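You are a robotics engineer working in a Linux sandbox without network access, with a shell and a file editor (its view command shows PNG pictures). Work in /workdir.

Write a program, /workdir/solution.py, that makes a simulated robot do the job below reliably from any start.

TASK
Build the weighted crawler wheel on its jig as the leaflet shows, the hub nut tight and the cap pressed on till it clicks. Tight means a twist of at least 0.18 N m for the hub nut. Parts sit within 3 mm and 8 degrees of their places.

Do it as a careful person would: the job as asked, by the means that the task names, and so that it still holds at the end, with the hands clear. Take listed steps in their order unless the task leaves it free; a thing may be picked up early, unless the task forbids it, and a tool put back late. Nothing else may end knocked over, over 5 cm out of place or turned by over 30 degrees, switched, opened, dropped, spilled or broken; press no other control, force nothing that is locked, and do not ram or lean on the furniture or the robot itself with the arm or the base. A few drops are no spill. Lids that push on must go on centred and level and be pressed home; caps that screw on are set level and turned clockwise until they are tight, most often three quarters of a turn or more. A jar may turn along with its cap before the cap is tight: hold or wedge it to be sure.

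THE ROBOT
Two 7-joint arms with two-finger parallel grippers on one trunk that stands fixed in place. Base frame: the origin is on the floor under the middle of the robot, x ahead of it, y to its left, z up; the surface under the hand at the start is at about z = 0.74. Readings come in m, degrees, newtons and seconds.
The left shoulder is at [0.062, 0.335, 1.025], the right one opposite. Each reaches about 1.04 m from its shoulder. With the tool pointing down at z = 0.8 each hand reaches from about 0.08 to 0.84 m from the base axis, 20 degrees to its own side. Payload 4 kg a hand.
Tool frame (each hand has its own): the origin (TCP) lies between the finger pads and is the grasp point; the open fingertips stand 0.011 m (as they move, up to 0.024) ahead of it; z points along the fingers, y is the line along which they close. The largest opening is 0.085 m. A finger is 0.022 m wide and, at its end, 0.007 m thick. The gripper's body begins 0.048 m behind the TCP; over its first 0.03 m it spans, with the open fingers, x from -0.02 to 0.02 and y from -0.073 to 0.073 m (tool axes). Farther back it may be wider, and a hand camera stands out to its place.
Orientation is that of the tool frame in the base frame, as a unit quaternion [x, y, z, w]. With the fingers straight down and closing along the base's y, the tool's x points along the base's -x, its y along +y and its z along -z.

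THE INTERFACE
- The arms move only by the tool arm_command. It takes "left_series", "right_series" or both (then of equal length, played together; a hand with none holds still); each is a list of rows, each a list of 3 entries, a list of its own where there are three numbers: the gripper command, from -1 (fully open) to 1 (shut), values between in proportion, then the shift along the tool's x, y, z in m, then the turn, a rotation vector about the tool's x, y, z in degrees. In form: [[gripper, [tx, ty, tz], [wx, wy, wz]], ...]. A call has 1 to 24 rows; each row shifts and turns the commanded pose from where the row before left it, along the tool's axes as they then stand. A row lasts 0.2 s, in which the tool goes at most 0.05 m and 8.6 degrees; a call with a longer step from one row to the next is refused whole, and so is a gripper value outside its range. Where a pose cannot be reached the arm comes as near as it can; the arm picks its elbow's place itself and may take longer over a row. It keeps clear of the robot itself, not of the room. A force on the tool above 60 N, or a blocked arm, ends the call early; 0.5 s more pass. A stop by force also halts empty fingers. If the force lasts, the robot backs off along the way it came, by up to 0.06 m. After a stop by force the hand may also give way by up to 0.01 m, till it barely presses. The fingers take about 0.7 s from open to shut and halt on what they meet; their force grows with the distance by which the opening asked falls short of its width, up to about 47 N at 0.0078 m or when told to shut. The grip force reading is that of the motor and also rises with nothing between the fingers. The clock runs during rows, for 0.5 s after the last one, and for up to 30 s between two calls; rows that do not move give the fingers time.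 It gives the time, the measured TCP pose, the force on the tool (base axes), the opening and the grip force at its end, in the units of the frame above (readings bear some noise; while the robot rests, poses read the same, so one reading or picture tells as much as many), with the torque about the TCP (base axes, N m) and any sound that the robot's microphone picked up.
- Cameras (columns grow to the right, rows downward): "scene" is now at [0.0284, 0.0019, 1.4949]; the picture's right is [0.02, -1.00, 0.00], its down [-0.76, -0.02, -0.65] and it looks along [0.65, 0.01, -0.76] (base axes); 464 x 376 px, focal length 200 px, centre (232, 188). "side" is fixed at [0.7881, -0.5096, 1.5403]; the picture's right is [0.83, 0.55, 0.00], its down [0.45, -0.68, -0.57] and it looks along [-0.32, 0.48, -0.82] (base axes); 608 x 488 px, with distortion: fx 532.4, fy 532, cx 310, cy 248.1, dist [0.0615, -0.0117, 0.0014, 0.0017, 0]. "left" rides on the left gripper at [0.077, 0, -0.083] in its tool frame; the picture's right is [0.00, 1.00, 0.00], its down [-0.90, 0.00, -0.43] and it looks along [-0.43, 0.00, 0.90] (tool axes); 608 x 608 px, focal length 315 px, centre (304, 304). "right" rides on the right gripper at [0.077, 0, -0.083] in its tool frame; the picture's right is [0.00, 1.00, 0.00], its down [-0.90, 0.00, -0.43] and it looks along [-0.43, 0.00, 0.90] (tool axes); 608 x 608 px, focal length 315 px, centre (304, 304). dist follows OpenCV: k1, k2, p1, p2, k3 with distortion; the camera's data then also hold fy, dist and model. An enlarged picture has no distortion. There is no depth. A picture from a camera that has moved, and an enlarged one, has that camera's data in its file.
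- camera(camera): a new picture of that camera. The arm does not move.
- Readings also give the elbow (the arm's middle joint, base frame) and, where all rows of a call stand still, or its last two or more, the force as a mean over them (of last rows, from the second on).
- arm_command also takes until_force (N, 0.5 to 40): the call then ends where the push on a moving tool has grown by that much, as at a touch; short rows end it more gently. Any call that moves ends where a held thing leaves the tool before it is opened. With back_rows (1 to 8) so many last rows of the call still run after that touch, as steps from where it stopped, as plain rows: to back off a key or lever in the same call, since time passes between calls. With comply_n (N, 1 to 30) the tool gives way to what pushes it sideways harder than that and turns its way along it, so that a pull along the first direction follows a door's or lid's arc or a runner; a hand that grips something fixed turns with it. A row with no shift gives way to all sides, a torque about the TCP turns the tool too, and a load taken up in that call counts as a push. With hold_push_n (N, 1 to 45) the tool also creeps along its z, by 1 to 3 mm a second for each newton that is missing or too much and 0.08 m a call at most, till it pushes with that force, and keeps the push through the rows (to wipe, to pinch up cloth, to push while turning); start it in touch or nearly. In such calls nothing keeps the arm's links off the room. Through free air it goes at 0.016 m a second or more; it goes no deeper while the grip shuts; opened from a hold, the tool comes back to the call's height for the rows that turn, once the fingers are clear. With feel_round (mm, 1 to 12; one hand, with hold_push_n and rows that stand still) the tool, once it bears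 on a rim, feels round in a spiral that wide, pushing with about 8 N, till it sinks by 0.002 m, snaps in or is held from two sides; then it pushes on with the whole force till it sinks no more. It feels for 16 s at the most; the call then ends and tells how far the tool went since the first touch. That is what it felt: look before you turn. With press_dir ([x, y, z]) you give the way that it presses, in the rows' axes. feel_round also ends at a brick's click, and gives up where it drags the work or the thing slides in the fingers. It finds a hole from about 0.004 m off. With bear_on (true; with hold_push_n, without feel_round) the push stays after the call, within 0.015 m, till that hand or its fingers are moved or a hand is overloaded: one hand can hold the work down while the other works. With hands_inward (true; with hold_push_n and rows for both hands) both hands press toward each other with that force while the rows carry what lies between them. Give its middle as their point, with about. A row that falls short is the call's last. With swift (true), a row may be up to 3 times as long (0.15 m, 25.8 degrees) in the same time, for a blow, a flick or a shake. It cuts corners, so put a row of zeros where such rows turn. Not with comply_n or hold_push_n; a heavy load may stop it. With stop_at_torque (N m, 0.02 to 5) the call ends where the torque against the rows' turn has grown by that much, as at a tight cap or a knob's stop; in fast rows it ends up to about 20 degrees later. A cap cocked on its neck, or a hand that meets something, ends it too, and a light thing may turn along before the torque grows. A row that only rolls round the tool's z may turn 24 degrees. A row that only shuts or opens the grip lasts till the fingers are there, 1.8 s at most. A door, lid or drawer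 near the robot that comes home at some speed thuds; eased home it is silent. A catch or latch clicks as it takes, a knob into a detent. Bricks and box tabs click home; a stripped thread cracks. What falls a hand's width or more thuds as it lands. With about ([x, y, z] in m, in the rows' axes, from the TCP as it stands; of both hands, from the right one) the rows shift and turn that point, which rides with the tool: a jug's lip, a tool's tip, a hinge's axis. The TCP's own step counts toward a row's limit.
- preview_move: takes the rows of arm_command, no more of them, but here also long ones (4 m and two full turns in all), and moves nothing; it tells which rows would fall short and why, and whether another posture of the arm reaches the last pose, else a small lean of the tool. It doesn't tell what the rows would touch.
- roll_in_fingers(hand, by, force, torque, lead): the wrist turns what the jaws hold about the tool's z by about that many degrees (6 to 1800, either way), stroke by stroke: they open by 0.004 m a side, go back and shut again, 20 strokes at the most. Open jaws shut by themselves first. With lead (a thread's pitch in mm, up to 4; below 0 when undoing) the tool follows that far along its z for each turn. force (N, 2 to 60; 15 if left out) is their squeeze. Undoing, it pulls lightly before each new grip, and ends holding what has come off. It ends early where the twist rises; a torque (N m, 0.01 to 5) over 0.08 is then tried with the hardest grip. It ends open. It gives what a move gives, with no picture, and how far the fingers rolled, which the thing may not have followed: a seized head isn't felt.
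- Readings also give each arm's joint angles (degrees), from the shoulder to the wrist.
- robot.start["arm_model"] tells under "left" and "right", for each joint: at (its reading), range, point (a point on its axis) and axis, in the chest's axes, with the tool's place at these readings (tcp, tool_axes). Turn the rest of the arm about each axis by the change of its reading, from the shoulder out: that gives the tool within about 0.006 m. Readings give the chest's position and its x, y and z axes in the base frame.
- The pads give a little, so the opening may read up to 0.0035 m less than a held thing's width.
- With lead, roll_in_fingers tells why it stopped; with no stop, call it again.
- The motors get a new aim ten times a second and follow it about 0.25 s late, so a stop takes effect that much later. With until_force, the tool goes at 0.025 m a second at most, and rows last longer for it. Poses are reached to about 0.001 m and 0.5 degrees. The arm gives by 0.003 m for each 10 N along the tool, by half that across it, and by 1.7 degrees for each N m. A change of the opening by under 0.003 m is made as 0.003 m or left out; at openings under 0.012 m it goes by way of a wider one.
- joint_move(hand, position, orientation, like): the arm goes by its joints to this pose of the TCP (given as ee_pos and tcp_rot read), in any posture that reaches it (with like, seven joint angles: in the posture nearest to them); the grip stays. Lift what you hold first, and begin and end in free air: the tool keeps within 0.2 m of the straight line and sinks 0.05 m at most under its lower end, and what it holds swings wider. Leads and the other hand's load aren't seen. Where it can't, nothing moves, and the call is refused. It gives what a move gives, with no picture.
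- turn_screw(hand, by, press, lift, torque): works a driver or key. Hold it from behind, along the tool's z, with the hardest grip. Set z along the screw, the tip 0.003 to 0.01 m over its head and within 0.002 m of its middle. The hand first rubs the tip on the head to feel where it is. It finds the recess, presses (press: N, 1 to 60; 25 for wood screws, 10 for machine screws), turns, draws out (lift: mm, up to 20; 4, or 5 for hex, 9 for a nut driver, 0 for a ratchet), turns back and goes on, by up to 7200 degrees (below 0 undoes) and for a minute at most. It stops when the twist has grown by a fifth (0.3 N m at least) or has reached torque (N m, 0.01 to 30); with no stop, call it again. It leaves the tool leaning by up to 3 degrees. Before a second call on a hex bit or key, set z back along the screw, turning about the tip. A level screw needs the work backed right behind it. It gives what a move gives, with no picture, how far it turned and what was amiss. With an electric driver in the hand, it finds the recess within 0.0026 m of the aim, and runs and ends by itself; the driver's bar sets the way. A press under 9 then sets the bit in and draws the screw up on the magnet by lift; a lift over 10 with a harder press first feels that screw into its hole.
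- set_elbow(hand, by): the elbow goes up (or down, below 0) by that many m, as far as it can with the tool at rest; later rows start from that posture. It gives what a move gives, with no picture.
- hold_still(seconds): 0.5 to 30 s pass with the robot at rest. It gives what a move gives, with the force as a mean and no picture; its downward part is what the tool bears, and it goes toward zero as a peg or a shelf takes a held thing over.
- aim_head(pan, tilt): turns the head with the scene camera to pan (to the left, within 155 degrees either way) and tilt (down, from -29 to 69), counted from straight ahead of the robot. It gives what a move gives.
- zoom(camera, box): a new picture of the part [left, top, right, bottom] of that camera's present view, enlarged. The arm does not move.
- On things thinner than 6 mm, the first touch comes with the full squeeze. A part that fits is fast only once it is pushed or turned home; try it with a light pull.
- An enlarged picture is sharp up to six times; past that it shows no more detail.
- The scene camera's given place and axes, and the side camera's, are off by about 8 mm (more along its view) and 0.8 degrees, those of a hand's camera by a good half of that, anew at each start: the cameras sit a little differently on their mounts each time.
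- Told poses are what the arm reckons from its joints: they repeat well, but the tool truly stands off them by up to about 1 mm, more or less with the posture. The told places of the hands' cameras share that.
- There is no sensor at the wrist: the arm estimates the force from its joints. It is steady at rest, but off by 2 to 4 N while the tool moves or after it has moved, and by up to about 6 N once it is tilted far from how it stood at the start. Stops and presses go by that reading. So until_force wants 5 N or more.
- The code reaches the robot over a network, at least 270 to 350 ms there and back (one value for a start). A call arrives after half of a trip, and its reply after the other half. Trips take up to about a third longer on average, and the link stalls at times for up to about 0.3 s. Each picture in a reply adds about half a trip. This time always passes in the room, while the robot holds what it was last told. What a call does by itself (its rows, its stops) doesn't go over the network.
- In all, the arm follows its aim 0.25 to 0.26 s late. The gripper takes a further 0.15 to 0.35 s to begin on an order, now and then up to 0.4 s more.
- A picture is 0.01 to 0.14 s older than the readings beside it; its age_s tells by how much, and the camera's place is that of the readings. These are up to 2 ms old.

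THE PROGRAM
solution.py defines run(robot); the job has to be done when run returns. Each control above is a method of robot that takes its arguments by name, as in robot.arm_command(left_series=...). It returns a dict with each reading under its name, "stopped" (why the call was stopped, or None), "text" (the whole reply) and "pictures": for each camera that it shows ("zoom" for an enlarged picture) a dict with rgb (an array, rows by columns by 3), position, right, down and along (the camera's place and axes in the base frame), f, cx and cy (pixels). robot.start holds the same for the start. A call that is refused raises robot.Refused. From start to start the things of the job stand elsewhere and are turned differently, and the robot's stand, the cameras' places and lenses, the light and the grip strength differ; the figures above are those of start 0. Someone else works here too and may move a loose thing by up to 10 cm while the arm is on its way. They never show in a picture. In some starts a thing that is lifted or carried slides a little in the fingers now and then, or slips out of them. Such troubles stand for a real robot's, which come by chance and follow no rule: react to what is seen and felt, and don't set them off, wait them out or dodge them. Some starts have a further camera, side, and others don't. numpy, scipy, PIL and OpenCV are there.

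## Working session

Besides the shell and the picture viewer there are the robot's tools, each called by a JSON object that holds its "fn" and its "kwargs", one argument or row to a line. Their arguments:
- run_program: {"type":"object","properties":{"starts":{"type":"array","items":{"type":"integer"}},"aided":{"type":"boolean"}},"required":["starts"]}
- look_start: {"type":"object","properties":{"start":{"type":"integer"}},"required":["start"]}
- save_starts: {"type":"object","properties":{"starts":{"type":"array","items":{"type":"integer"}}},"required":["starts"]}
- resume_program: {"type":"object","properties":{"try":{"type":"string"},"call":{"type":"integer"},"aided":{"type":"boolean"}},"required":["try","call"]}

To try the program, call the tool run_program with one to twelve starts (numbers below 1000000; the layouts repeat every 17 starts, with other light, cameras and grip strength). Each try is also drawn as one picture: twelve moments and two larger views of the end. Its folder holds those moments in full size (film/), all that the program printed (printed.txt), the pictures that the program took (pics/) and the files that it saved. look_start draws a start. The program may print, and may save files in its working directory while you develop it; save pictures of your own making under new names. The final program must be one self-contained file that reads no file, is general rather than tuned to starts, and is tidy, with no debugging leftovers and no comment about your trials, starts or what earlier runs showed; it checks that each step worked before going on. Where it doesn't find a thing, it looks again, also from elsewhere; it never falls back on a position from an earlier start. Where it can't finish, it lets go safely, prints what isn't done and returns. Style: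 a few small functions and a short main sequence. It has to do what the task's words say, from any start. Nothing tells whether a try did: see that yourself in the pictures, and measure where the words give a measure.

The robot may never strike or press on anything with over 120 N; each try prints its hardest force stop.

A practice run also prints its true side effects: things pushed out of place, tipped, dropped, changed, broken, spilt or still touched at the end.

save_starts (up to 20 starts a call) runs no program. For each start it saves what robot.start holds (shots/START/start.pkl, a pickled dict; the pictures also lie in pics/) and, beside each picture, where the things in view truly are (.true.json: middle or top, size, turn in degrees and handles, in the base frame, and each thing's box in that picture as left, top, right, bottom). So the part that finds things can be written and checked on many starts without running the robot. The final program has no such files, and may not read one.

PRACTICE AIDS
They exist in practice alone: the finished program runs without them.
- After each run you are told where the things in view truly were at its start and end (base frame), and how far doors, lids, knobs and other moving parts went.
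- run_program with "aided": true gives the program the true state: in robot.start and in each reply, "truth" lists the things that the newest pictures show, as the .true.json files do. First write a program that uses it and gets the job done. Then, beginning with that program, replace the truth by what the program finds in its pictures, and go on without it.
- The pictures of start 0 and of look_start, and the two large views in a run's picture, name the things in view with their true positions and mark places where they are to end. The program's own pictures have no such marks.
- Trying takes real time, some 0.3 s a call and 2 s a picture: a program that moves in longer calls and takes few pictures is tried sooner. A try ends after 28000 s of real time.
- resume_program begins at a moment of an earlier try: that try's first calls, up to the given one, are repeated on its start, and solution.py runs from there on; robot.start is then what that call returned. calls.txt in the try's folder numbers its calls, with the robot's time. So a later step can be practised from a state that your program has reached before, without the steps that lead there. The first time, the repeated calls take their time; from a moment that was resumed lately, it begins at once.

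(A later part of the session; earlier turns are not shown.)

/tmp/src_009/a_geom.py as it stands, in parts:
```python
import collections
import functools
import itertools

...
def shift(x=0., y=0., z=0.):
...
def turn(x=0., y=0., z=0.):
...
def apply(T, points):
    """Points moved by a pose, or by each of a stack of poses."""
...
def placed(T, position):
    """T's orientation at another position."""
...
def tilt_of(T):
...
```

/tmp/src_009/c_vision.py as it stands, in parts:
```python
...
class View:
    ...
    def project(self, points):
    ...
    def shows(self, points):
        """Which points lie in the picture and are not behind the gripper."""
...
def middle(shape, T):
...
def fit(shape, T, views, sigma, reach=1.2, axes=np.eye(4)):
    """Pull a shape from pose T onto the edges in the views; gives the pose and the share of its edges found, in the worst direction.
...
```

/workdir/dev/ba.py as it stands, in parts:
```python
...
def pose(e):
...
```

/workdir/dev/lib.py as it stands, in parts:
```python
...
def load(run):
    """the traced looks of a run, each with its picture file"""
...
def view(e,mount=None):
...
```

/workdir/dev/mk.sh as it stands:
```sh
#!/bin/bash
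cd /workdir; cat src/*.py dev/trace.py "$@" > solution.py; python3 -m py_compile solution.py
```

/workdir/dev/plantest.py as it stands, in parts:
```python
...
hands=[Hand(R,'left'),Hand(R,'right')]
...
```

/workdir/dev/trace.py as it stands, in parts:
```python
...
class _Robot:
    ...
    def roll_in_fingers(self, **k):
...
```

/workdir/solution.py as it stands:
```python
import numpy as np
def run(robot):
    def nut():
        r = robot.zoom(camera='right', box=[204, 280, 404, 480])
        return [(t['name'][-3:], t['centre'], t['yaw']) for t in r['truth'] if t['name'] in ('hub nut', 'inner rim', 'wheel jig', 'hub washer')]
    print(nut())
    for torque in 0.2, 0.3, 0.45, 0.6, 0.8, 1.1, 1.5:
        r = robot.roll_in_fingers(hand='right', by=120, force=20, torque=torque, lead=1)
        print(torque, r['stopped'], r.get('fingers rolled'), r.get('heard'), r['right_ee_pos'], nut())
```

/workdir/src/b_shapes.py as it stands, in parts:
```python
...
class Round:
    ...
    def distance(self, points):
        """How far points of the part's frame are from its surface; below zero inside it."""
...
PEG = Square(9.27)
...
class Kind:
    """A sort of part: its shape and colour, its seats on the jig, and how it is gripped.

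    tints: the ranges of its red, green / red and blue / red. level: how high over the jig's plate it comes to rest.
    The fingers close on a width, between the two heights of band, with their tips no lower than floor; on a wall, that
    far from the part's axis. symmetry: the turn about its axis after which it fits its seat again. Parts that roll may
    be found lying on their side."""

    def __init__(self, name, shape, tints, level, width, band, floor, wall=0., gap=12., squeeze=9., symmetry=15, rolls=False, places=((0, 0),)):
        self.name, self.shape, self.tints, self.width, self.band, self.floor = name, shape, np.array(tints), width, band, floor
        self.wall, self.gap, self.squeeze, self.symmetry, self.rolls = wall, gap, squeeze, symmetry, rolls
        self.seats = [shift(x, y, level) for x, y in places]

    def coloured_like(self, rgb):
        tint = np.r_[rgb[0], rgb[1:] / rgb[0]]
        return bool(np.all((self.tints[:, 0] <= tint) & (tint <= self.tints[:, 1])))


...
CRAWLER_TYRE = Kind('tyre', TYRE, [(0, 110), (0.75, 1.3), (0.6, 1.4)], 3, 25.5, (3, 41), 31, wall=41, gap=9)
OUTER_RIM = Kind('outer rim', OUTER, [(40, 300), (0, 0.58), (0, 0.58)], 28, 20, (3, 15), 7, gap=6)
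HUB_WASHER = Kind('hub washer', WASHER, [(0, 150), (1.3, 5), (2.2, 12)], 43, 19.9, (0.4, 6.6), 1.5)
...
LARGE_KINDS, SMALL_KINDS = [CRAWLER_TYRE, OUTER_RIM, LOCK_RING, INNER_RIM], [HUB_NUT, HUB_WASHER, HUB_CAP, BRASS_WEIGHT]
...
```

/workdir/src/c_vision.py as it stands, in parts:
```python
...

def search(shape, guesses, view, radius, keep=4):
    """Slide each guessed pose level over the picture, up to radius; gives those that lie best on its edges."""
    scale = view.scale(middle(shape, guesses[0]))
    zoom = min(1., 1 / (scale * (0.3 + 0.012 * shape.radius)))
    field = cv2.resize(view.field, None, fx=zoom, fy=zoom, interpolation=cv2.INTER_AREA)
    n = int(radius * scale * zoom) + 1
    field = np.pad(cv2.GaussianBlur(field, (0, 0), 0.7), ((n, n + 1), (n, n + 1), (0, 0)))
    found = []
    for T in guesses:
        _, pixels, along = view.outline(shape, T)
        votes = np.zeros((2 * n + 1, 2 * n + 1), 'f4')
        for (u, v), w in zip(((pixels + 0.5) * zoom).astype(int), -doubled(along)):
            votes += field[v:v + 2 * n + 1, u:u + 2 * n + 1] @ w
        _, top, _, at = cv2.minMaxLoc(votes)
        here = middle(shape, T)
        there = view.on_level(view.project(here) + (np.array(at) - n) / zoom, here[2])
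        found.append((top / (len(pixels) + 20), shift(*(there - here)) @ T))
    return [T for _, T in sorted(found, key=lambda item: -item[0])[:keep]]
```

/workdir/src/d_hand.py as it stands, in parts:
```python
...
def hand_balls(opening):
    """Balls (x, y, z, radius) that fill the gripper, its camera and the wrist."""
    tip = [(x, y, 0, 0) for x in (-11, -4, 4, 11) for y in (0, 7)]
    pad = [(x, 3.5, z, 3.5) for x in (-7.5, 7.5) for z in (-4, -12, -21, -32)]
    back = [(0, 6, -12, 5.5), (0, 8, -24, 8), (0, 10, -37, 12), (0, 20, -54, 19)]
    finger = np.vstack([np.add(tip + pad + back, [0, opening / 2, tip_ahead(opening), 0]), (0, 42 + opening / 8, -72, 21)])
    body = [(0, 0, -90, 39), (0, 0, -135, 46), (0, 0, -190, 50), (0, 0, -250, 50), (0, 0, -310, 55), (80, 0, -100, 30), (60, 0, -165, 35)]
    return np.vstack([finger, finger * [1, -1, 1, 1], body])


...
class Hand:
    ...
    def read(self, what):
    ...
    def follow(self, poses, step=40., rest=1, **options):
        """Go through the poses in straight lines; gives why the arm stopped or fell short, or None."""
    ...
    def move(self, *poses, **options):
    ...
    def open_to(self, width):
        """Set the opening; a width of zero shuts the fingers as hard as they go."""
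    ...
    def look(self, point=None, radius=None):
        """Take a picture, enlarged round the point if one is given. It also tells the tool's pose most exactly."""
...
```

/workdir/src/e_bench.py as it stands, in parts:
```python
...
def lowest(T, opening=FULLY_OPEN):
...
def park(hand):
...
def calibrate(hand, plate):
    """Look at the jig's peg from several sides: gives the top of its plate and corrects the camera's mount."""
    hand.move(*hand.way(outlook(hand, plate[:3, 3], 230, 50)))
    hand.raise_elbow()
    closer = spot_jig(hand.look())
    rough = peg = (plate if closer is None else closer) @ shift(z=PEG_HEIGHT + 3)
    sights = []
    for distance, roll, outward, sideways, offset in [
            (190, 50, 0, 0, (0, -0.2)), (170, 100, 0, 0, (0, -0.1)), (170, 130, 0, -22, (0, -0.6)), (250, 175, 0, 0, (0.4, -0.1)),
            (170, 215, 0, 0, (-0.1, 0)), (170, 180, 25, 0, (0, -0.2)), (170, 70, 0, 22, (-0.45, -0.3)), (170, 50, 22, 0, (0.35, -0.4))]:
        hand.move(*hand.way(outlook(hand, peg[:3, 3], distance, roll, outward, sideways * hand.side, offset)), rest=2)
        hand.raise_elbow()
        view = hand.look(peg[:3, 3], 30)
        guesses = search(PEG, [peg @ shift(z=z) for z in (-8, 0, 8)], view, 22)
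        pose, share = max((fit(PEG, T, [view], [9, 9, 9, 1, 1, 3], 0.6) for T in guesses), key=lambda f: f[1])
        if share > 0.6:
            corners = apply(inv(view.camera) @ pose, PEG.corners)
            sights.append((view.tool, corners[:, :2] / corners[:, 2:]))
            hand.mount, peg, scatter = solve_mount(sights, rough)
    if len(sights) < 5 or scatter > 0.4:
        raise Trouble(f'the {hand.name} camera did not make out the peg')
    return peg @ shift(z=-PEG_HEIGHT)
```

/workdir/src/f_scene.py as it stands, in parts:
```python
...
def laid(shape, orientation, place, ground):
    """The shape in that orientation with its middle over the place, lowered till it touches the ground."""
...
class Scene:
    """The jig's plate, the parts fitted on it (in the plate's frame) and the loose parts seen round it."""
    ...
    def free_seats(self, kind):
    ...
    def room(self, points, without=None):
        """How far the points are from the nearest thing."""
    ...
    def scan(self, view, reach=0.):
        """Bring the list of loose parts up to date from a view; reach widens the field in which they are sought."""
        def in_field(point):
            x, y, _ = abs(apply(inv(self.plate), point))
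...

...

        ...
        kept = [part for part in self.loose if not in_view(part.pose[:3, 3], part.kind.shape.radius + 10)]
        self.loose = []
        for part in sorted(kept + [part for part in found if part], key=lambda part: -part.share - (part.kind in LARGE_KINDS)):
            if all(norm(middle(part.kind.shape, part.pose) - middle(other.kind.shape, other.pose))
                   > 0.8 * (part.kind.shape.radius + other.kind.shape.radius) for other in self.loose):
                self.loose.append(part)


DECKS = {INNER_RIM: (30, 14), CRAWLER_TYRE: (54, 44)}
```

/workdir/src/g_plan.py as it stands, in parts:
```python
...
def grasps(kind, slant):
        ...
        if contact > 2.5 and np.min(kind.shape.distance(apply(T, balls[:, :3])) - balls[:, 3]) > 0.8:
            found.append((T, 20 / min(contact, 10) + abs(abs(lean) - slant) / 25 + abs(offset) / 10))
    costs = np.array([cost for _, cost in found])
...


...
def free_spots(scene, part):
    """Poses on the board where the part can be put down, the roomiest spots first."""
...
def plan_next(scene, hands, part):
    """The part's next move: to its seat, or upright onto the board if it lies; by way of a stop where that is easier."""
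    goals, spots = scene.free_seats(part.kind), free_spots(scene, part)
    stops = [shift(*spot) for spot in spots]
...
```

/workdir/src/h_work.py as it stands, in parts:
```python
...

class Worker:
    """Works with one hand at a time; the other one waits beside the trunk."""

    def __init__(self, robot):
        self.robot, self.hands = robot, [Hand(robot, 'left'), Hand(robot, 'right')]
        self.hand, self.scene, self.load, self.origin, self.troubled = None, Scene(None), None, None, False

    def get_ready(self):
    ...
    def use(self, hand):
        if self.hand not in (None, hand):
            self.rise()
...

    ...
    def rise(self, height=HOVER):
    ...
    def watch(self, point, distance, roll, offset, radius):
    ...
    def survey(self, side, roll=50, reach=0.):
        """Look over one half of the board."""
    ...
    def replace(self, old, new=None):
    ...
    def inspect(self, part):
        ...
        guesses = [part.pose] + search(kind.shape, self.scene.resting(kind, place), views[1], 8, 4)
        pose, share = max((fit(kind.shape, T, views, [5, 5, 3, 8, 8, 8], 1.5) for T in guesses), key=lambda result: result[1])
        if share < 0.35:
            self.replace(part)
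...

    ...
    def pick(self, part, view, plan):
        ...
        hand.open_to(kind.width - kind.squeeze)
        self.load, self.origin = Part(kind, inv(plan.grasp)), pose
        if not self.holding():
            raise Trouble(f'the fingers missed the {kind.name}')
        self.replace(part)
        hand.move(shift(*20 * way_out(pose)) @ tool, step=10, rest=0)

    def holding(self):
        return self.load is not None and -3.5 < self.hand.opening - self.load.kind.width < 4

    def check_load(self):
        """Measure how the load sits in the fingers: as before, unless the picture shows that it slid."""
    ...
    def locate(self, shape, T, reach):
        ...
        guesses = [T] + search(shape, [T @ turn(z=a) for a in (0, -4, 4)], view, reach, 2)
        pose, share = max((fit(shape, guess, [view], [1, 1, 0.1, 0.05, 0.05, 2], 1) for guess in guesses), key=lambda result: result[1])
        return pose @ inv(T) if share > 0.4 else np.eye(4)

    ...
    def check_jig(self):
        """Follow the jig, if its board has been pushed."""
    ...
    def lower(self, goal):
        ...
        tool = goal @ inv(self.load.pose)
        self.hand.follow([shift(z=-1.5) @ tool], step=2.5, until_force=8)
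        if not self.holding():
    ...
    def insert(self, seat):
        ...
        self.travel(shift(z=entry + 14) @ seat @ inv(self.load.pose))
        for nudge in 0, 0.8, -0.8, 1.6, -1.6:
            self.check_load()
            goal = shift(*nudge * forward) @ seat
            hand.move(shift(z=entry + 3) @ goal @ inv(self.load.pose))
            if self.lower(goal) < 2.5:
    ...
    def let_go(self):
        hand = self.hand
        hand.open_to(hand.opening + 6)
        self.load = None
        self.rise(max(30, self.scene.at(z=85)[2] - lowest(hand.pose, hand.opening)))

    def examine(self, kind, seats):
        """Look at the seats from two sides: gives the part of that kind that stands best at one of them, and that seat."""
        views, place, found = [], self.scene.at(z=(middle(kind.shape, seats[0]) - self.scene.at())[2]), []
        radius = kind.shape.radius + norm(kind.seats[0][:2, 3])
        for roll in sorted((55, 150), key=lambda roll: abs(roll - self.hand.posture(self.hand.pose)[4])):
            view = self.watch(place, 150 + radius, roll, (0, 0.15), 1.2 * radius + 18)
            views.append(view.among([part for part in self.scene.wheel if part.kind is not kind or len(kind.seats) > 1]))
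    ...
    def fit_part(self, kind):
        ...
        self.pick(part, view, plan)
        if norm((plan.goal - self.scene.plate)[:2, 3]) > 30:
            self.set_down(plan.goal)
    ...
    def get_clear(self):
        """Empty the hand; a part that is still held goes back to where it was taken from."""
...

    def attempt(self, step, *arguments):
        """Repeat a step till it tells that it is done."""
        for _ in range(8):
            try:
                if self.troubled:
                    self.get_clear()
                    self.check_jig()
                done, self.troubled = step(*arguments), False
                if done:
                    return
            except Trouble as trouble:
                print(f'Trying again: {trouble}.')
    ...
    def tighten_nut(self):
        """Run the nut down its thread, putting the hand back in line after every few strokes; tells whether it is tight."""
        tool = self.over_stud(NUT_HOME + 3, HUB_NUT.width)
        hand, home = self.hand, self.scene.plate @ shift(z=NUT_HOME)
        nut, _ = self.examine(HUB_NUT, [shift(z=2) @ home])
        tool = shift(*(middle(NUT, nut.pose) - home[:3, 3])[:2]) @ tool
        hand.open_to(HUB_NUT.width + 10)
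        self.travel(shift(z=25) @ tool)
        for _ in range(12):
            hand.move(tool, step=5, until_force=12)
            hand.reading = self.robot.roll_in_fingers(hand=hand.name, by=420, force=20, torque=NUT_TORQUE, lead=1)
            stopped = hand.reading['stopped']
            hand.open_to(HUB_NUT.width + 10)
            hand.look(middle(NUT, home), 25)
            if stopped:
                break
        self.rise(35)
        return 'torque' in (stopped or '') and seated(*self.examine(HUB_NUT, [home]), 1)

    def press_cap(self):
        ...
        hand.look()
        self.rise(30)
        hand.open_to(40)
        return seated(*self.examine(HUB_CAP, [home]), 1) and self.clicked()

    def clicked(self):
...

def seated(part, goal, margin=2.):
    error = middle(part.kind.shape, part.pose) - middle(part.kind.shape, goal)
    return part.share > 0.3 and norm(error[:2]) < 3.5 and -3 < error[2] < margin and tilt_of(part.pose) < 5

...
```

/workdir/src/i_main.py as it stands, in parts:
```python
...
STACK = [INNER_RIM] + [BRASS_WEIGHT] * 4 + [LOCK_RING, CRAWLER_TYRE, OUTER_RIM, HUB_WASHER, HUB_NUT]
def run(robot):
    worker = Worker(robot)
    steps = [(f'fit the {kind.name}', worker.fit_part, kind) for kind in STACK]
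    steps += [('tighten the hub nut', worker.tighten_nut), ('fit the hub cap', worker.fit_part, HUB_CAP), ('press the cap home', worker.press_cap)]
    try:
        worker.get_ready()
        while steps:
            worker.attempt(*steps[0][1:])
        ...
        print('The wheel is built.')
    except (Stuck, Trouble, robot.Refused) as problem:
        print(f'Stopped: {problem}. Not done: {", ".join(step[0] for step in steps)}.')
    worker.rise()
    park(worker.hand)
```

```bash
cd /workdir && cp -r src /tmp/src_011 && python3 - <<'E'
import re
def sub(path, old, new, count=1):
    s=open(path).read()
    assert s.count(old)>=1, (path, old)
    assert count!=1 or s.count(old)==1, (path, old, s.count(old))
    open(path,'w').write(s.replace(old,new))

sub('src/a_geom.py','import collections\n','import collections\nimport contextlib\n')

p='src/b_shapes.py'
sub(p,'''    far from the part's axis. symmetry: the turn about its axis after which it fits its seat again. Parts that roll may
    be found lying on their side."""

    def __init__(self, name, shape, tints, level, width, band, floor, wall=0., gap=12., squeeze=9., symmetry=15, rolls=False, places=((0, 0),)):
        self.name, self.shape, self.tints, self.width, self.band, self.floor = name, shape, np.array(tints), width, band, floor
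        self.wall, self.gap, self.squeeze, self.symmetry, self.rolls = wall, gap, squeeze, symmetry, rolls
''','''    far from the part's axis. slide: the last of its way home, where the fingers have no room. symmetry: the turn about
    its axis after which it fits its seat again. Parts that roll may be found lying on their side."""

    def __init__(self, name, shape, tints, level, width, band, floor, wall=0., gap=12., squeeze=9., slide=0., symmetry=15,
                 rolls=False, places=((0, 0),)):
        self.name, self.shape, self.tints, self.width, self.band, self.floor = name, shape, np.array(tints), width, band, floor
        self.wall, self.gap, self.squeeze, self.slide, self.symmetry, self.rolls = wall, gap, squeeze, slide, symmetry, rolls
''')
sub(p,"28, 20, (3, 15), 7, gap=6)","28, 72, (19, 22), 14.5, gap=11, squeeze=7, slide=6.5)")

p='src/c_vision.py'
sub(p,'''def search(shape''','''def best_fit(shape, guesses, *arguments):
    return max((fit(shape, T, *arguments) for T in guesses), key=lambda result: result[1])


def search(shape''')

p='src/d_hand.py'
sub(p,"back = [(0, 6, -12, 5.5), (0, 8, -24, 8), (0, 10, -37, 12), (0, 20, -54, 19)]",
"back = [(x, *ball) for x in (-5, 5) for ball in [(9.5, -7, 2.5), (12, -13, 2.5), (12, -24, 4)]] + [(0, 10, -37, 12), (0, 20, -54, 19)]")

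p='src/e_bench.py'
sub(p,"pose, share = max((fit(PEG, T, [view], [9, 9, 9, 1, 1, 3], 0.6) for T in guesses), key=lambda f: f[1])","pose, share = best_fit(PEG, guesses, [view], [9, 9, 9, 1, 1, 3], 0.6)")

p='src/f_scene.py'
sub(p,'''        self.loose = []
        for part in sorted(kept + [part for part in found if part], key=lambda part: -part.share - (part.kind in LARGE_KINDS)):
            if all(norm(middle(part.kind.shape, part.pose) - middle(other.kind.shape, other.pose))
                   > 0.8 * (part.kind.shape.radius + other.kind.shape.radius) for other in self.loose):
                self.loose.append(part)
''','''        self.loose = []
        for part in sorted(kept + [part for part in found if part], key=lambda part: -part.share - 0.3 * (part.kind in LARGE_KINDS)):
            if self.plausible(part):
                self.loose.append(part)

    def plausible(self, part):
        """Whether a sighting can be true beside the clearer ones: it is in nothing else, and no vague extra of its kind."""
        extra = sum(other.kind is part.kind for other in self.loose) >= len(self.free_seats(part.kind))
        sunk = np.mean(self.room(apply(part.pose, part.kind.shape.inside)) < -2)
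        twin = any(other.kind is part.kind and norm(middle(part.kind.shape, part.pose - other.pose)) < 1.5 * part.kind.shape.radius
                   for other in self.loose)
        return sunk < 0.12 and not twin and not (extra and part.share < 0.5)
''')

p='src/g_plan.py'
sub(p,"abs(abs(lean) - slant) / 25 + abs(offset) / 10))","abs(abs(lean) - slant) / 25 + abs(offset) / 10 + max(rise, 0) / 3))")
sub(p,"goals, spots = scene.free_seats(part.kind), free_spots(scene, part)","goals, spots = [shift(z=part.kind.slide) @ seat for seat in scene.free_seats(part.kind)], free_spots(scene, part)")
E
grep -n "sunk\|twin" src/f_scene.py
```

```text
126:        sunk = np.mean(self.room(apply(part.pose, part.kind.shape.inside)) < -2)
127:        twin = any(other.kind is part.kind and norm(middle(part.kind.shape, part.pose - other.pose)) < 1.5 * part.kind.shape.radius
129:        return sunk < 0.12 and not twin and not (extra and part.share < 0.5)
```

```bash
cd /workdir && python3 - <<'E'
p='src/f_scene.py'
s=open(p).read()
s=s.replace("-part.share - 0.3 * (part.kind in LARGE_KINDS)","-part.share - (part.kind in LARGE_KINDS)")
s=s.replace('''        twin = any(other.kind is part.kind and norm(middle(part.kind.shape, part.pose - other.pose)) < 1.5 * part.kind.shape.radius
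                   for other in self.loose)
        return sunk < 0.12 and not twin and not''','''        return sunk < 0.12 and not''')
open(p,'w').write(s)
E
cat /tmp/t3.py; nproc
```

```text
exec(open('/workdir/dev/lib.py').read())
import time
SH={v:k for k,v in dict(INNER=INNER,WEIGHT=WEIGHT,RING=RING,TYRE=TYRE,OUTER=OUTER,WASHER=WASHER,NUT=NUT,CAP=CAP).items()}
for run in sys.argv[1:]:
    run=os.path.basename(run); n=int(run.split('start')[1]); d=load(run); tr=truth(n); t0=time.time()
    sc=Scene(None)
    for e in d['log']:
        if e['tag']!='survey': continue
        sc.plate=d[e['hand']][1]@shift(z=-7.5); sc.scan(view(e))
    out=[];used=set()
    for t in tr:
        X=np.array(t['centre'])*1000; k=NAMES[t['name']]
        m=[i for i,p in enumerate(sc.loose) if SH[p.kind.shape]==k and norm(middle(p.kind.shape,p.pose)-X)<9]
        if m:
            used.add(m[0]); p=sc.loose[m[0]]; out.append('%s%.2f'%(k[:2],p.share)+('(tilt %d/%d)'%(tilt_of(p.pose),t['tilt']) if abs(tilt_of(p.pose)-t['tilt'])>6 else ''))
        else: out.append('MISS_'+k+str(apply(inv(sc.plate),X).round()))
    print(n,' '.join(out),'%.0fs'%(time.time()-t0))
    print('     false:',' '.join('%s%.2f%s'%(SH[p.kind.shape],p.share,apply(inv(sc.plate),p.pose[:3,3]).round()[:2].astype(int)) for i,p in enumerate(sc.loose) if i not in used))
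2
```

```bash
cd /workdir && (python3 /tmp/t3.py runs/007_start1[4789] runs/007_start2[01] > /tmp/a.txt 2>&1 & python3 /tmp/t3.py runs/007_start2[2-7] > /tmp/b.txt 2>&1; wait; cat /tmp/a.txt /tmp/b.txt); python3 /tmp/t7.py
```

```text
14 IN0.51 WE0.81 WE0.61 WE0.65 WE0.64 RI0.70 TY0.91 OU0.80 WA0.57 NU0.60 CA0.82 15s
     false: 
17 IN0.62 WE0.59 WE0.63 WE0.62 WE0.64 RI0.74 TY0.93 OU0.78 MISS_WASHER[-108. -239.   -8.] NU0.74 CA0.73 13s
     false: 
18 IN0.79 WE0.35(tilt 9/0) WE0.74 WE0.54 WE0.55 RI0.72 TY0.91 OU0.89 WA0.63 NU0.66 CA0.75 14s
     false: 
19 IN0.81 WE0.54 WE0.60 MISS_WEIGHT[-104.  -78.    1.] WE0.43 RI0.64 TY0.90 OU0.81 WA0.54 NU0.51 CA0.81 13s
     false: 
20 IN0.55 WE0.59 WE0.58 WE0.71 WE0.71 RI0.74 TY0.84 OU0.89 WA0.65 NU0.78 CA0.75 13s
     false: 
21 IN0.65 WE0.69(tilt 12/0) WE0.82 WE0.79 WE0.78 RI0.66 TY0.86 OU0.86 WA0.60 NU0.81 CA0.81 13s
     false: 
22 IN0.54 WE0.64 WE0.72 WE0.71 WE0.77 RI0.75 TY0.96 OU0.86 WA0.62(tilt 24/31) NU0.70 CA0.85 13s
     false: 
23 IN0.61 WE0.59 WE0.62 WE0.63 WE0.59 RI0.74 TY0.91 MISS_OUTER[109.  -1.   1.] WA0.57 NU0.52 CA0.45 16s
     false: 
24 IN0.82 WE0.52 WE0.77 WE0.62 WE0.68 RI0.73 TY0.92 OU0.90 WA0.68 NU0.67 CA0.84 11s
     false: 
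25 IN0.78 WE0.62 WE0.61 WE0.71 WE0.62 RI0.69 TY0.91 OU0.85 WA0.55(tilt 11/0) NU0.66 CA0.66 17s
     false: 
26 IN0.60 WE0.67 WE0.79 WE0.83 WE0.73 RI0.72 TY0.88 OU0.84 WA0.58 NU0.50 CA0.78 13s
     false: 
27 IN0.64 WE0.61 WE0.62 WE0.80 WE0.65 RI0.71 TY0.90 OU0.88 WA0.56 NU0.63 CA0.71 15s
     false: 
tyre [  4. 184. -10.] 0 0.90
outer rim [  72. -148.  -12.] 1 0.85
lock ring [-133.  222.  -15.] 6 0.71
hub nut [ 98. -30.  -9.] 1 0.67
brass weight [129. -72. -16.] 0 0.66
brass weight [ 82.  20. -10.] 0 0.61
brass weight [ -13. -118.  -10.] 1 0.58
hub washer [ 47.  72. -10.] 1 0.54
hub cap [-31. -65.  -0.] 3 0.52
brass weight [111.  32. -16.] 0 0.50
1.827608849051727 left
  strain 0.0 0.0 risk [0.49] room 5.7 [-11.    19.    24.13   0.  ] spare 15 [703.87   0.09  75.24 145.23]
  strain 0.0 0.0 risk [1.34] room 1.6 [-11.     8.5   24.42   0.  ] spare 90 [577.95   0.    52.7  203.48]
1.4523763974173853 left
  strain 0.0 0.0 risk [0.11] room 11.5 [11.   19.   24.13  0.  ] spare 27 [629.21   0.04  59.71 214.55]
  strain 0.0 0.0 risk [1.34] room 1.6 [-11.     8.5   24.42   0.  ] spare 90 [577.95   0.    52.7  203.48]
1.449984271890529 left
  strain 0.0 0.0 risk [0.11] room 11.6 [-11.    19.    24.13   0.  ] spare 84 [601.34   0.69  54.09 215.91]
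  strain 0.0 0.0 risk [1.34] room 1.6 [-11.     8.5   24.42   0.  ] spare 90 [577.95   0.    52.7  203.48]
1.8199036503400539 left
  strain 0.0 0.0 risk [0.48] room 5.7 [-11.    19.    24.13   0.  ] spare 33 [650.63   0.41  62.9   77.31]
  strain 0.0 0.0 risk [1.34] room 1.6 [-11.     8.5   24.42   0.  ] spare 90 [577.95   0.    52.7  203.48]
```

```bash
cd /workdir && cat > /tmp/t9.py <<'E'
exec(open('/workdir/dev/lib.py').read())
for run,X in (('007_start23',(109,-1,1)),('007_start19',(-104,-78,1)),('007_start17',(-108,-239,-8))):
    d=load(run); sc=Scene(None); ims=[]
    _p=Scene.plausible
    def pl(self,part):
        r=_p(self,part)
        if norm(apply(inv(sc.plate),middle(part.kind.shape,part.pose))-X)<15: print('   ',e['i'],part.kind.name,'%.2f'%part.share,r,apply(inv(sc.plate),part.pose[:3,3]),'tilt %.0f'%tilt_of(part.pose),'sunk',np.mean(self.room(apply(part.pose, part.kind.shape.inside)) < -2))
        return r
    Scene.plausible=pl
    print(run)
    for e in d['log']:
        if e['tag']!='survey': continue
        sc.plate=d[e['hand']][1]@shift(z=-7.5); v=view(e); sc.scan(v)
        P=apply(sc.plate,X)
        if v.shows(P[None])[0]: print('  visible in',e['i'],v.project(P))
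    Scene.plausible=_p
E
python3 /tmp/t9.py
```

```text
007_start23
    9 outer rim 0.74 True [108.39  -2.89 -12.12] tilt 1 sunk 0.0
    9 outer rim 0.73 False [107.67  -2.39 -10.83] tilt 1 sunk 0.935
  visible in 9 [108.46 296.65]
    10 outer rim 0.74 True [108.39  -2.89 -12.12] tilt 1 sunk 0.0
    11 outer rim 0.74 True [108.39  -2.89 -12.12] tilt 1 sunk 0.0
    12 outer rim 0.74 True [108.39  -2.89 -12.12] tilt 1 sunk 0.0
    12 outer rim 0.63 False [108.04  -1.72 -10.25] tilt 0 sunk 0.775
    22 outer rim 0.78 False [109.36  -0.77 -14.28] tilt 1 sunk 0.14
    22 outer rim 0.77 False [109.37  -0.78 -14.29] tilt 1 sunk 0.14
  visible in 22 [492.17 326.61]
007_start19
    24 brass weight 0.62 False [-103.77  -76.08  -15.73] tilt 0 sunk 0.14
  visible in 24 [584.09  67.93]
    25 brass weight 0.93 False [-102.95  -79.28  -15.45] tilt 4 sunk 0.13
  visible in 25 [251.29 242.33]
007_start17
    24 hub washer 0.57 False [-107.69 -241.1   -14.25] tilt 12 sunk 0.18
  visible in 24 [159.9  307.88]
```

```bash
cd /workdir && python3 - <<'E'
p='src/f_scene.py'
s=open(p).read()
s=s.replace('''        sunk = np.mean(self.room(apply(part.pose, part.kind.shape.inside)) < -2)
        return sunk < 0.12 and not (extra and part.share < 0.5)''','''        inside = apply(part.pose, part.kind.shape.inside)
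        overlaps = [np.mean(other.kind.shape.distance(apply(inv(other.pose), inside)) < 0) for other in self.wheel + self.loose]
        return max(overlaps, default=0) < 0.15 and not (extra and part.share < 0.5)''')
open(p,'w').write(s)
E
(python3 /tmp/t3.py runs/007_start1[4789] runs/007_start2[01] > /tmp/a.txt 2>&1 & python3 /tmp/t3.py runs/007_start2[2-7] > /tmp/b.txt 2>&1; wait; cat /tmp/a.txt /tmp/b.txt | grep -v "false: $"); python3 /tmp/t7.py | head -12
```

```text
14 IN0.51 WE0.81 WE0.61 WE0.65 WE0.64 RI0.70 TY0.91 OU0.80 WA0.57 NU0.60 CA0.82 14s
17 IN0.62 WE0.59 WE0.63 WE0.62 WE0.64 RI0.74 TY0.93 OU0.78 WA0.57(tilt 12/0) NU0.74 CA0.73 11s
18 IN0.79 WE0.35(tilt 9/0) WE0.74 WE0.54 WE0.55 RI0.72 TY0.91 OU0.89 WA0.63 NU0.66 CA0.75 13s
19 IN0.81 WE0.54 WE0.60 WE0.93 WE0.43 RI0.64 TY0.90 OU0.81 WA0.54 NU0.51 CA0.81 13s
20 IN0.55 WE0.59 WE0.58 WE0.71 WE0.71 RI0.74 TY0.84 OU0.89 WA0.65 NU0.78 CA0.75 12s
21 IN0.65 WE0.69(tilt 12/0) WE0.82 WE0.79 WE0.78 RI0.66 TY0.86 OU0.86 WA0.60 NU0.81 CA0.81 12s
22 IN0.54 WE0.64 WE0.72 WE0.71 WE0.77 RI0.75 TY0.96 OU0.86 WA0.62(tilt 24/31) NU0.70 CA0.85 11s
23 IN0.61 WE0.59 WE0.62 WE0.63 WE0.59 RI0.74 TY0.91 OU0.78 WA0.57 NU0.52 CA0.45 13s
24 IN0.82 WE0.52 WE0.77 WE0.62 WE0.68 RI0.73 TY0.92 OU0.90 WA0.68 NU0.67 CA0.84 11s
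25 IN0.78 WE0.62 WE0.61 WE0.71 WE0.62 RI0.69 TY0.91 OU0.85 WA0.56(tilt 12/0) NU0.66 CA0.66 17s
26 IN0.60 WE0.67 WE0.79 WE0.83 WE0.73 RI0.72 TY0.88 OU0.84 WA0.58 NU0.50 CA0.78 13s
27 IN0.64 WE0.61 WE0.62 WE0.80 WE0.65 RI0.71 TY0.90 OU0.88 WA0.56 NU0.63 CA0.71 15s
tyre [  4. 184. -10.] 0 0.90
outer rim [  72. -148.  -12.] 1 0.85
lock ring [-133.  222.  -15.] 6 0.71
hub nut [ 98. -30.  -9.] 1 0.67
brass weight [129. -72. -16.] 0 0.66
brass weight [ 82.  20. -10.] 0 0.61
brass weight [ -13. -118.  -10.] 1 0.58
hub washer [ 47.  72. -10.] 1 0.54
hub cap [-31. -65.  -0.] 3 0.52
brass weight [111.  32. -16.] 0 0.50
1.827608849051727 left
  strain 0.0 0.0 risk [0.49] room 5.7 [-11.    19.    24.13   0.  ] spare 15 [703.87   0.09  75.24 145.23]
```

```bash
cd /workdir && python3 - <<'E'
def sub(path, old, new):
    s=open(path).read()
    assert s.count(old)==1, (path, old, s.count(old))
    open(path,'w').write(s.replace(old,new))
p='src/h_work.py'
sub(p,'''class Worker:''','''NUDGES = [(0, 0), (0.8, 0), (-0.8, 0), (0, 0.8), (0, -0.8), (1.7, 0), (-1.7, 0)]
NUT_TORQUE = 0.35


def seated(part, goal):
    error = middle(part.kind.shape, part.pose) - middle(part.kind.shape, goal)
    return part.share > 0.3 and norm(error[:2]) < 3.5 and -3 < error[2] < 2 and tilt_of(part.pose) < 5


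class Worker:''')
s=open(p).read(); s=s[:s.rindex('\n\ndef seated(part, goal, margin')]; open(p,'w').write(s)
sub(p,"self.hand, self.scene, self.load, self.origin, self.troubled = None, Scene(None), None, None, False",
      "self.hand, self.scene, self.load, self.origin, self.troubled = self.hands[0], Scene(None), None, None, False")
sub(p,"if self.hand not in (None, hand):","if hand is not self.hand:")
sub(p,'''        pose, share = max((fit(kind.shape, T, views, [5, 5, 3, 8, 8, 8], 1.5) for T in guesses), key=lambda result: result[1])
''','''        pose, _ = best_fit(kind.shape, guesses, views, [5, 5, 3, 8, 8, 8], 1.5)
        pose, share = best_fit(kind.shape, [pose @ turn(z=a) for a in range(0, kind.symmetry - 14, 5)], views, [2, 2, 2, 5, 5, 8])
''')
sub(p,"max((fit(shape, guess, [view], [1, 1, 0.1, 0.05, 0.05, 2], 1) for guess in guesses), key=lambda result: result[1])","best_fit(shape, guesses, [view], [1, 1, 0.1, 0.05, 0.05, 2], 1)")
sub(p,'''        self.load, self.origin = Part(kind, inv(plan.grasp)), pose
''','''        self.load, self.origin = Part(kind, inv(plan.grasp)), pose
        if self.on_jig(pose):
            self.origin = laid(kind.shape, plan.goal, free_spots(self.scene, part)[0], self.scene.ground)
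''')
sub(p,'''    def holding(self):''','''    def on_jig(self, T):
        return norm((T - self.scene.plate)[:2, 3]) < 55

    def holding(self):''')
sub(p,"if norm((plan.goal - self.scene.plate)[:2, 3]) > 30:","if not self.on_jig(plan.goal):")
sub(p,'''        for nudge in 0, 0.8, -0.8, 1.6, -1.6:
            self.check_load()
            goal = shift(*nudge * forward) @ seat
''','''        for along, across in NUDGES:
            self.check_load()
            goal = shift(*along * forward + across * np.cross(UP, forward)) @ seat
''')
sub(p,"step=2.5, until_force=8)","step=2.5, until_force=9)")
sub(p,'''        hand.open_to(hand.opening + 6)
        self.load = None
        self.rise(max(30, self.scene.at(z=85)[2] - lowest(hand.pose, hand.opening)))
''','''        hand.open_to(hand.opening + 6)
        self.load = None
        self.withdraw()

    def withdraw(self):
        """Rise clear of the wheel and open wide, so that the fingers hide little from the camera."""
        self.rise(np.clip(TABLE_GUESS + 105 - lowest(self.hand.pose, self.hand.opening), 30, 105))
        self.hand.open_to(FULLY_OPEN)
''')
sub(p,"view = self.watch(place, 150 + radius, roll, (0, 0.15), 1.2 * radius + 18)","view = self.watch(place, 150 + radius, roll, (0, -0.1), 1.2 * radius + 18)")
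sub(p,"for _ in range(8):","for _ in range(10):")
sub(p,'''        nut, _ = self.examine(HUB_NUT, [shift(z=2) @ home])
''','''        nut, _ = self.examine(HUB_NUT, [self.scene.plate @ HUB_NUT.seats[0], home])
''')
sub(p,'''        for _ in range(12):
            hand.move(tool, step=5, until_force=12)
            hand.reading = self.robot.roll_in_fingers(hand=hand.name, by=420, force=20, torque=NUT_TORQUE, lead=1)
            stopped = hand.reading['stopped']
            hand.open_to(HUB_NUT.width + 10)
            hand.look(middle(NUT, home), 25)
            if stopped:
                break
        self.rise(35)
        return 'torque' in (stopped or '') and seated(*self.examine(HUB_NUT, [home]), 1)
''','''        tight = 0
        for _ in range(12):
            hand.move(tool, step=5, until_force=12)
            hand.reading = self.robot.roll_in_fingers(hand=hand.name, by=420, force=20, torque=NUT_TORQUE, lead=1)
            tight = tight + 1 if 'torque' in (hand.reading['stopped'] or '') else 0
            hand.open_to(HUB_NUT.width + 10)
            hand.look(middle(NUT, home), 25)
            if tight == 2:
                break
        self.withdraw()
        return tight == 2 and seated(*self.examine(HUB_NUT, [home]))
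''')
sub(p,'''in line after every few strokes; tells whether it is tight."""''','''in line after every few strokes.

        Tells whether it is down and has withstood the torque twice running."""''')
sub(p,'''        self.rise(30)
        hand.open_to(40)
        return seated(*self.examine(HUB_CAP, [home]), 1) and self.clicked()''','''        self.withdraw()
        return self.clicked() and seated(*self.examine(HUB_CAP, [home]))''')
sub(p,'''    def attempt(self''','''    def put_down_here(self):
        if self.holding():
            self.hand.follow([placed(self.hand.pose, [*self.hand.pose[:2, 3], TABLE_GUESS])], step=5, until_force=8)
            self.let_go()

    def leave(self):
        """Put down what is still held, at the worst right where the hand is, and take the hand clear."""
        for step in self.get_clear, self.put_down_here, lambda: park(self.hand):
            with contextlib.suppress(Trouble, self.robot.Refused):
                step()

    def attempt(self''')
sub(p,"except Trouble as trouble:","except (Trouble, self.robot.Refused) as trouble:")
p='src/i_main.py'
sub(p,'''    worker.rise()
    park(worker.hand)''','''    worker.leave()''')
E
sed -n '/def get_ready/,/def spare_room/p' src/h_work.py; dev/mk.sh; time python3 dev/plantest.py runs/007_start17 runs/007_start23 runs/007_start19
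```

```text
    def get_ready(self):
        for hand in self.hands:
            park(hand)
        rough = find_jig(self.robot, self.hands)
        for hand in self.hands:
            self.use(hand)
            self.scene.plate = hand.plate = calibrate(hand, rough)
            self.survey(hand.side)

    def use(self, hand):
        if hand is not self.hand:
            self.rise()
            park(self.hand)
        self.hand, self.scene.plate = hand, hand.plate

    def spare_room(self, tools):
17 19s weight l c6.7 lean105/16/16 st675/544 roll213/279 at [118.  65. -10.] axis [1.   0.01 0.01] -> [-78.  92.  -4.] axis [0.71 0.7  0.  ] 15s
   weight l c3.4 lean68/21/68 st598/709 roll232/64 at [-86.  84.  -4.] axis [0.71 0.71 0.  ] -> [   0. -200.  -10.] axis [0. 0. 1.] 1s
   weight r c1.4 lean0/0/0 st567/648 roll245/153 at [   0. -200.  -10.] axis [0. 0. 1.] -> [19. -0.  4.] axis [0. 0. 1.] 1s
   washer r c7.4 lean0/12/0 st462/638 roll194/47 at [-109. -242.  -14.] axis [-0.    0.21  0.98] -> [ 0. -0. 43.] axis [0. 0. 1.] 0s
   ub cap l c4.8 lean0/0/0 st694/683 roll86/49 at [-34. -78. -10.] axis [0. 0. 1.] -> [ 0. -0. 63.] axis [0. 0. 1.] 0s
23 31s washer r c4.6 lean0/0/0 st693/685 roll48/55 at [ 65. -81. -10.] axis [0. 0. 1.] -> [ 0.  0. 43.] axis [0. 0. 1.] 0s
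   ub cap l c12.9 lean114/24/24 st685/485 roll224/61 at [ 120. -132.   -9.] axis [ 1.   -0.02  0.  ] -> [-70. 131.  -3.] axis [-0. -1.  0.] 14s
   ub cap r c9.1 lean45/44/45 st564/486 roll300/220 at [-70. 137.  -3.] axis [-0. -1.  0.] -> [  35. -125.   -1.] axis [0. 0. 1.] 14s
   ub cap r c4.8 lean0/0/0 st648/689 roll50/55 at [  35. -125.  -10.] axis [0. 0. 1.] -> [ 0.  0. 63.] axis [0. 0. 1.] 0s
19 3s washer l c4.6 lean0/0/0 st655/655 roll49/50 at [ -64. -140.  -10.] axis [0. 0. 1.] -> [-0.  0. 43.] axis [0. 0. 1.] 0s
   ub nut l c5.7 lean8/10/8 st702/633 roll53/56 at [102.  13. -15.] axis [-0.04 -0.03  1.  ] -> [-0.  0. 56.] axis [0. 0. 1.] 0s
   ub cap r c5.7 lean7/7/7 st698/706 roll95/173 at [  69. -225.  -10.] axis [0. 0. 1.] -> [-0.  0. 63.] axis [0. 0. 1.] 0s
real	0m53.444s
user	0m51.533s
sys	0m1.881s
```

```bash
cd /workdir && python3 - <<'E'
def sub(path, old, new):
    s=open(path).read()
    assert s.count(old)==1, (path, old, s.count(old))
    open(path,'w').write(s.replace(old,new))
p='src/h_work.py'
sub(p,'''    def get_ready(self):
        for hand in self.hands:''','''    def get_ready(self):
        """Find the jig, and let each hand calibrate its camera on it and look over its half of the board."""
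        for hand in self.hands:''')
sub(p,'''            self.survey(hand.side)

''','''            self.survey(hand.side)
        return True

''')
sub(p,'''                    self.get_clear()
                    self.check_jig()
''','''                    self.get_clear()
                if self.troubled and all(hand.plate is not None for hand in self.hands):
                    self.check_jig()
''')
p='src/i_main.py'
sub(p,'''    steps = [(f'fit the {kind.name}', worker.fit_part, kind) for kind in STACK]
''','''    steps = [('find the jig', worker.get_ready)] + [(f'fit the {kind.name}', worker.fit_part, kind) for kind in STACK]
''')
sub(p,'''        worker.get_ready()
''','')
sub(p,"except (Stuck, Trouble, robot.Refused) as problem:","except Stuck as problem:")
E
dev/mk.sh
```

```text
(no output)
```

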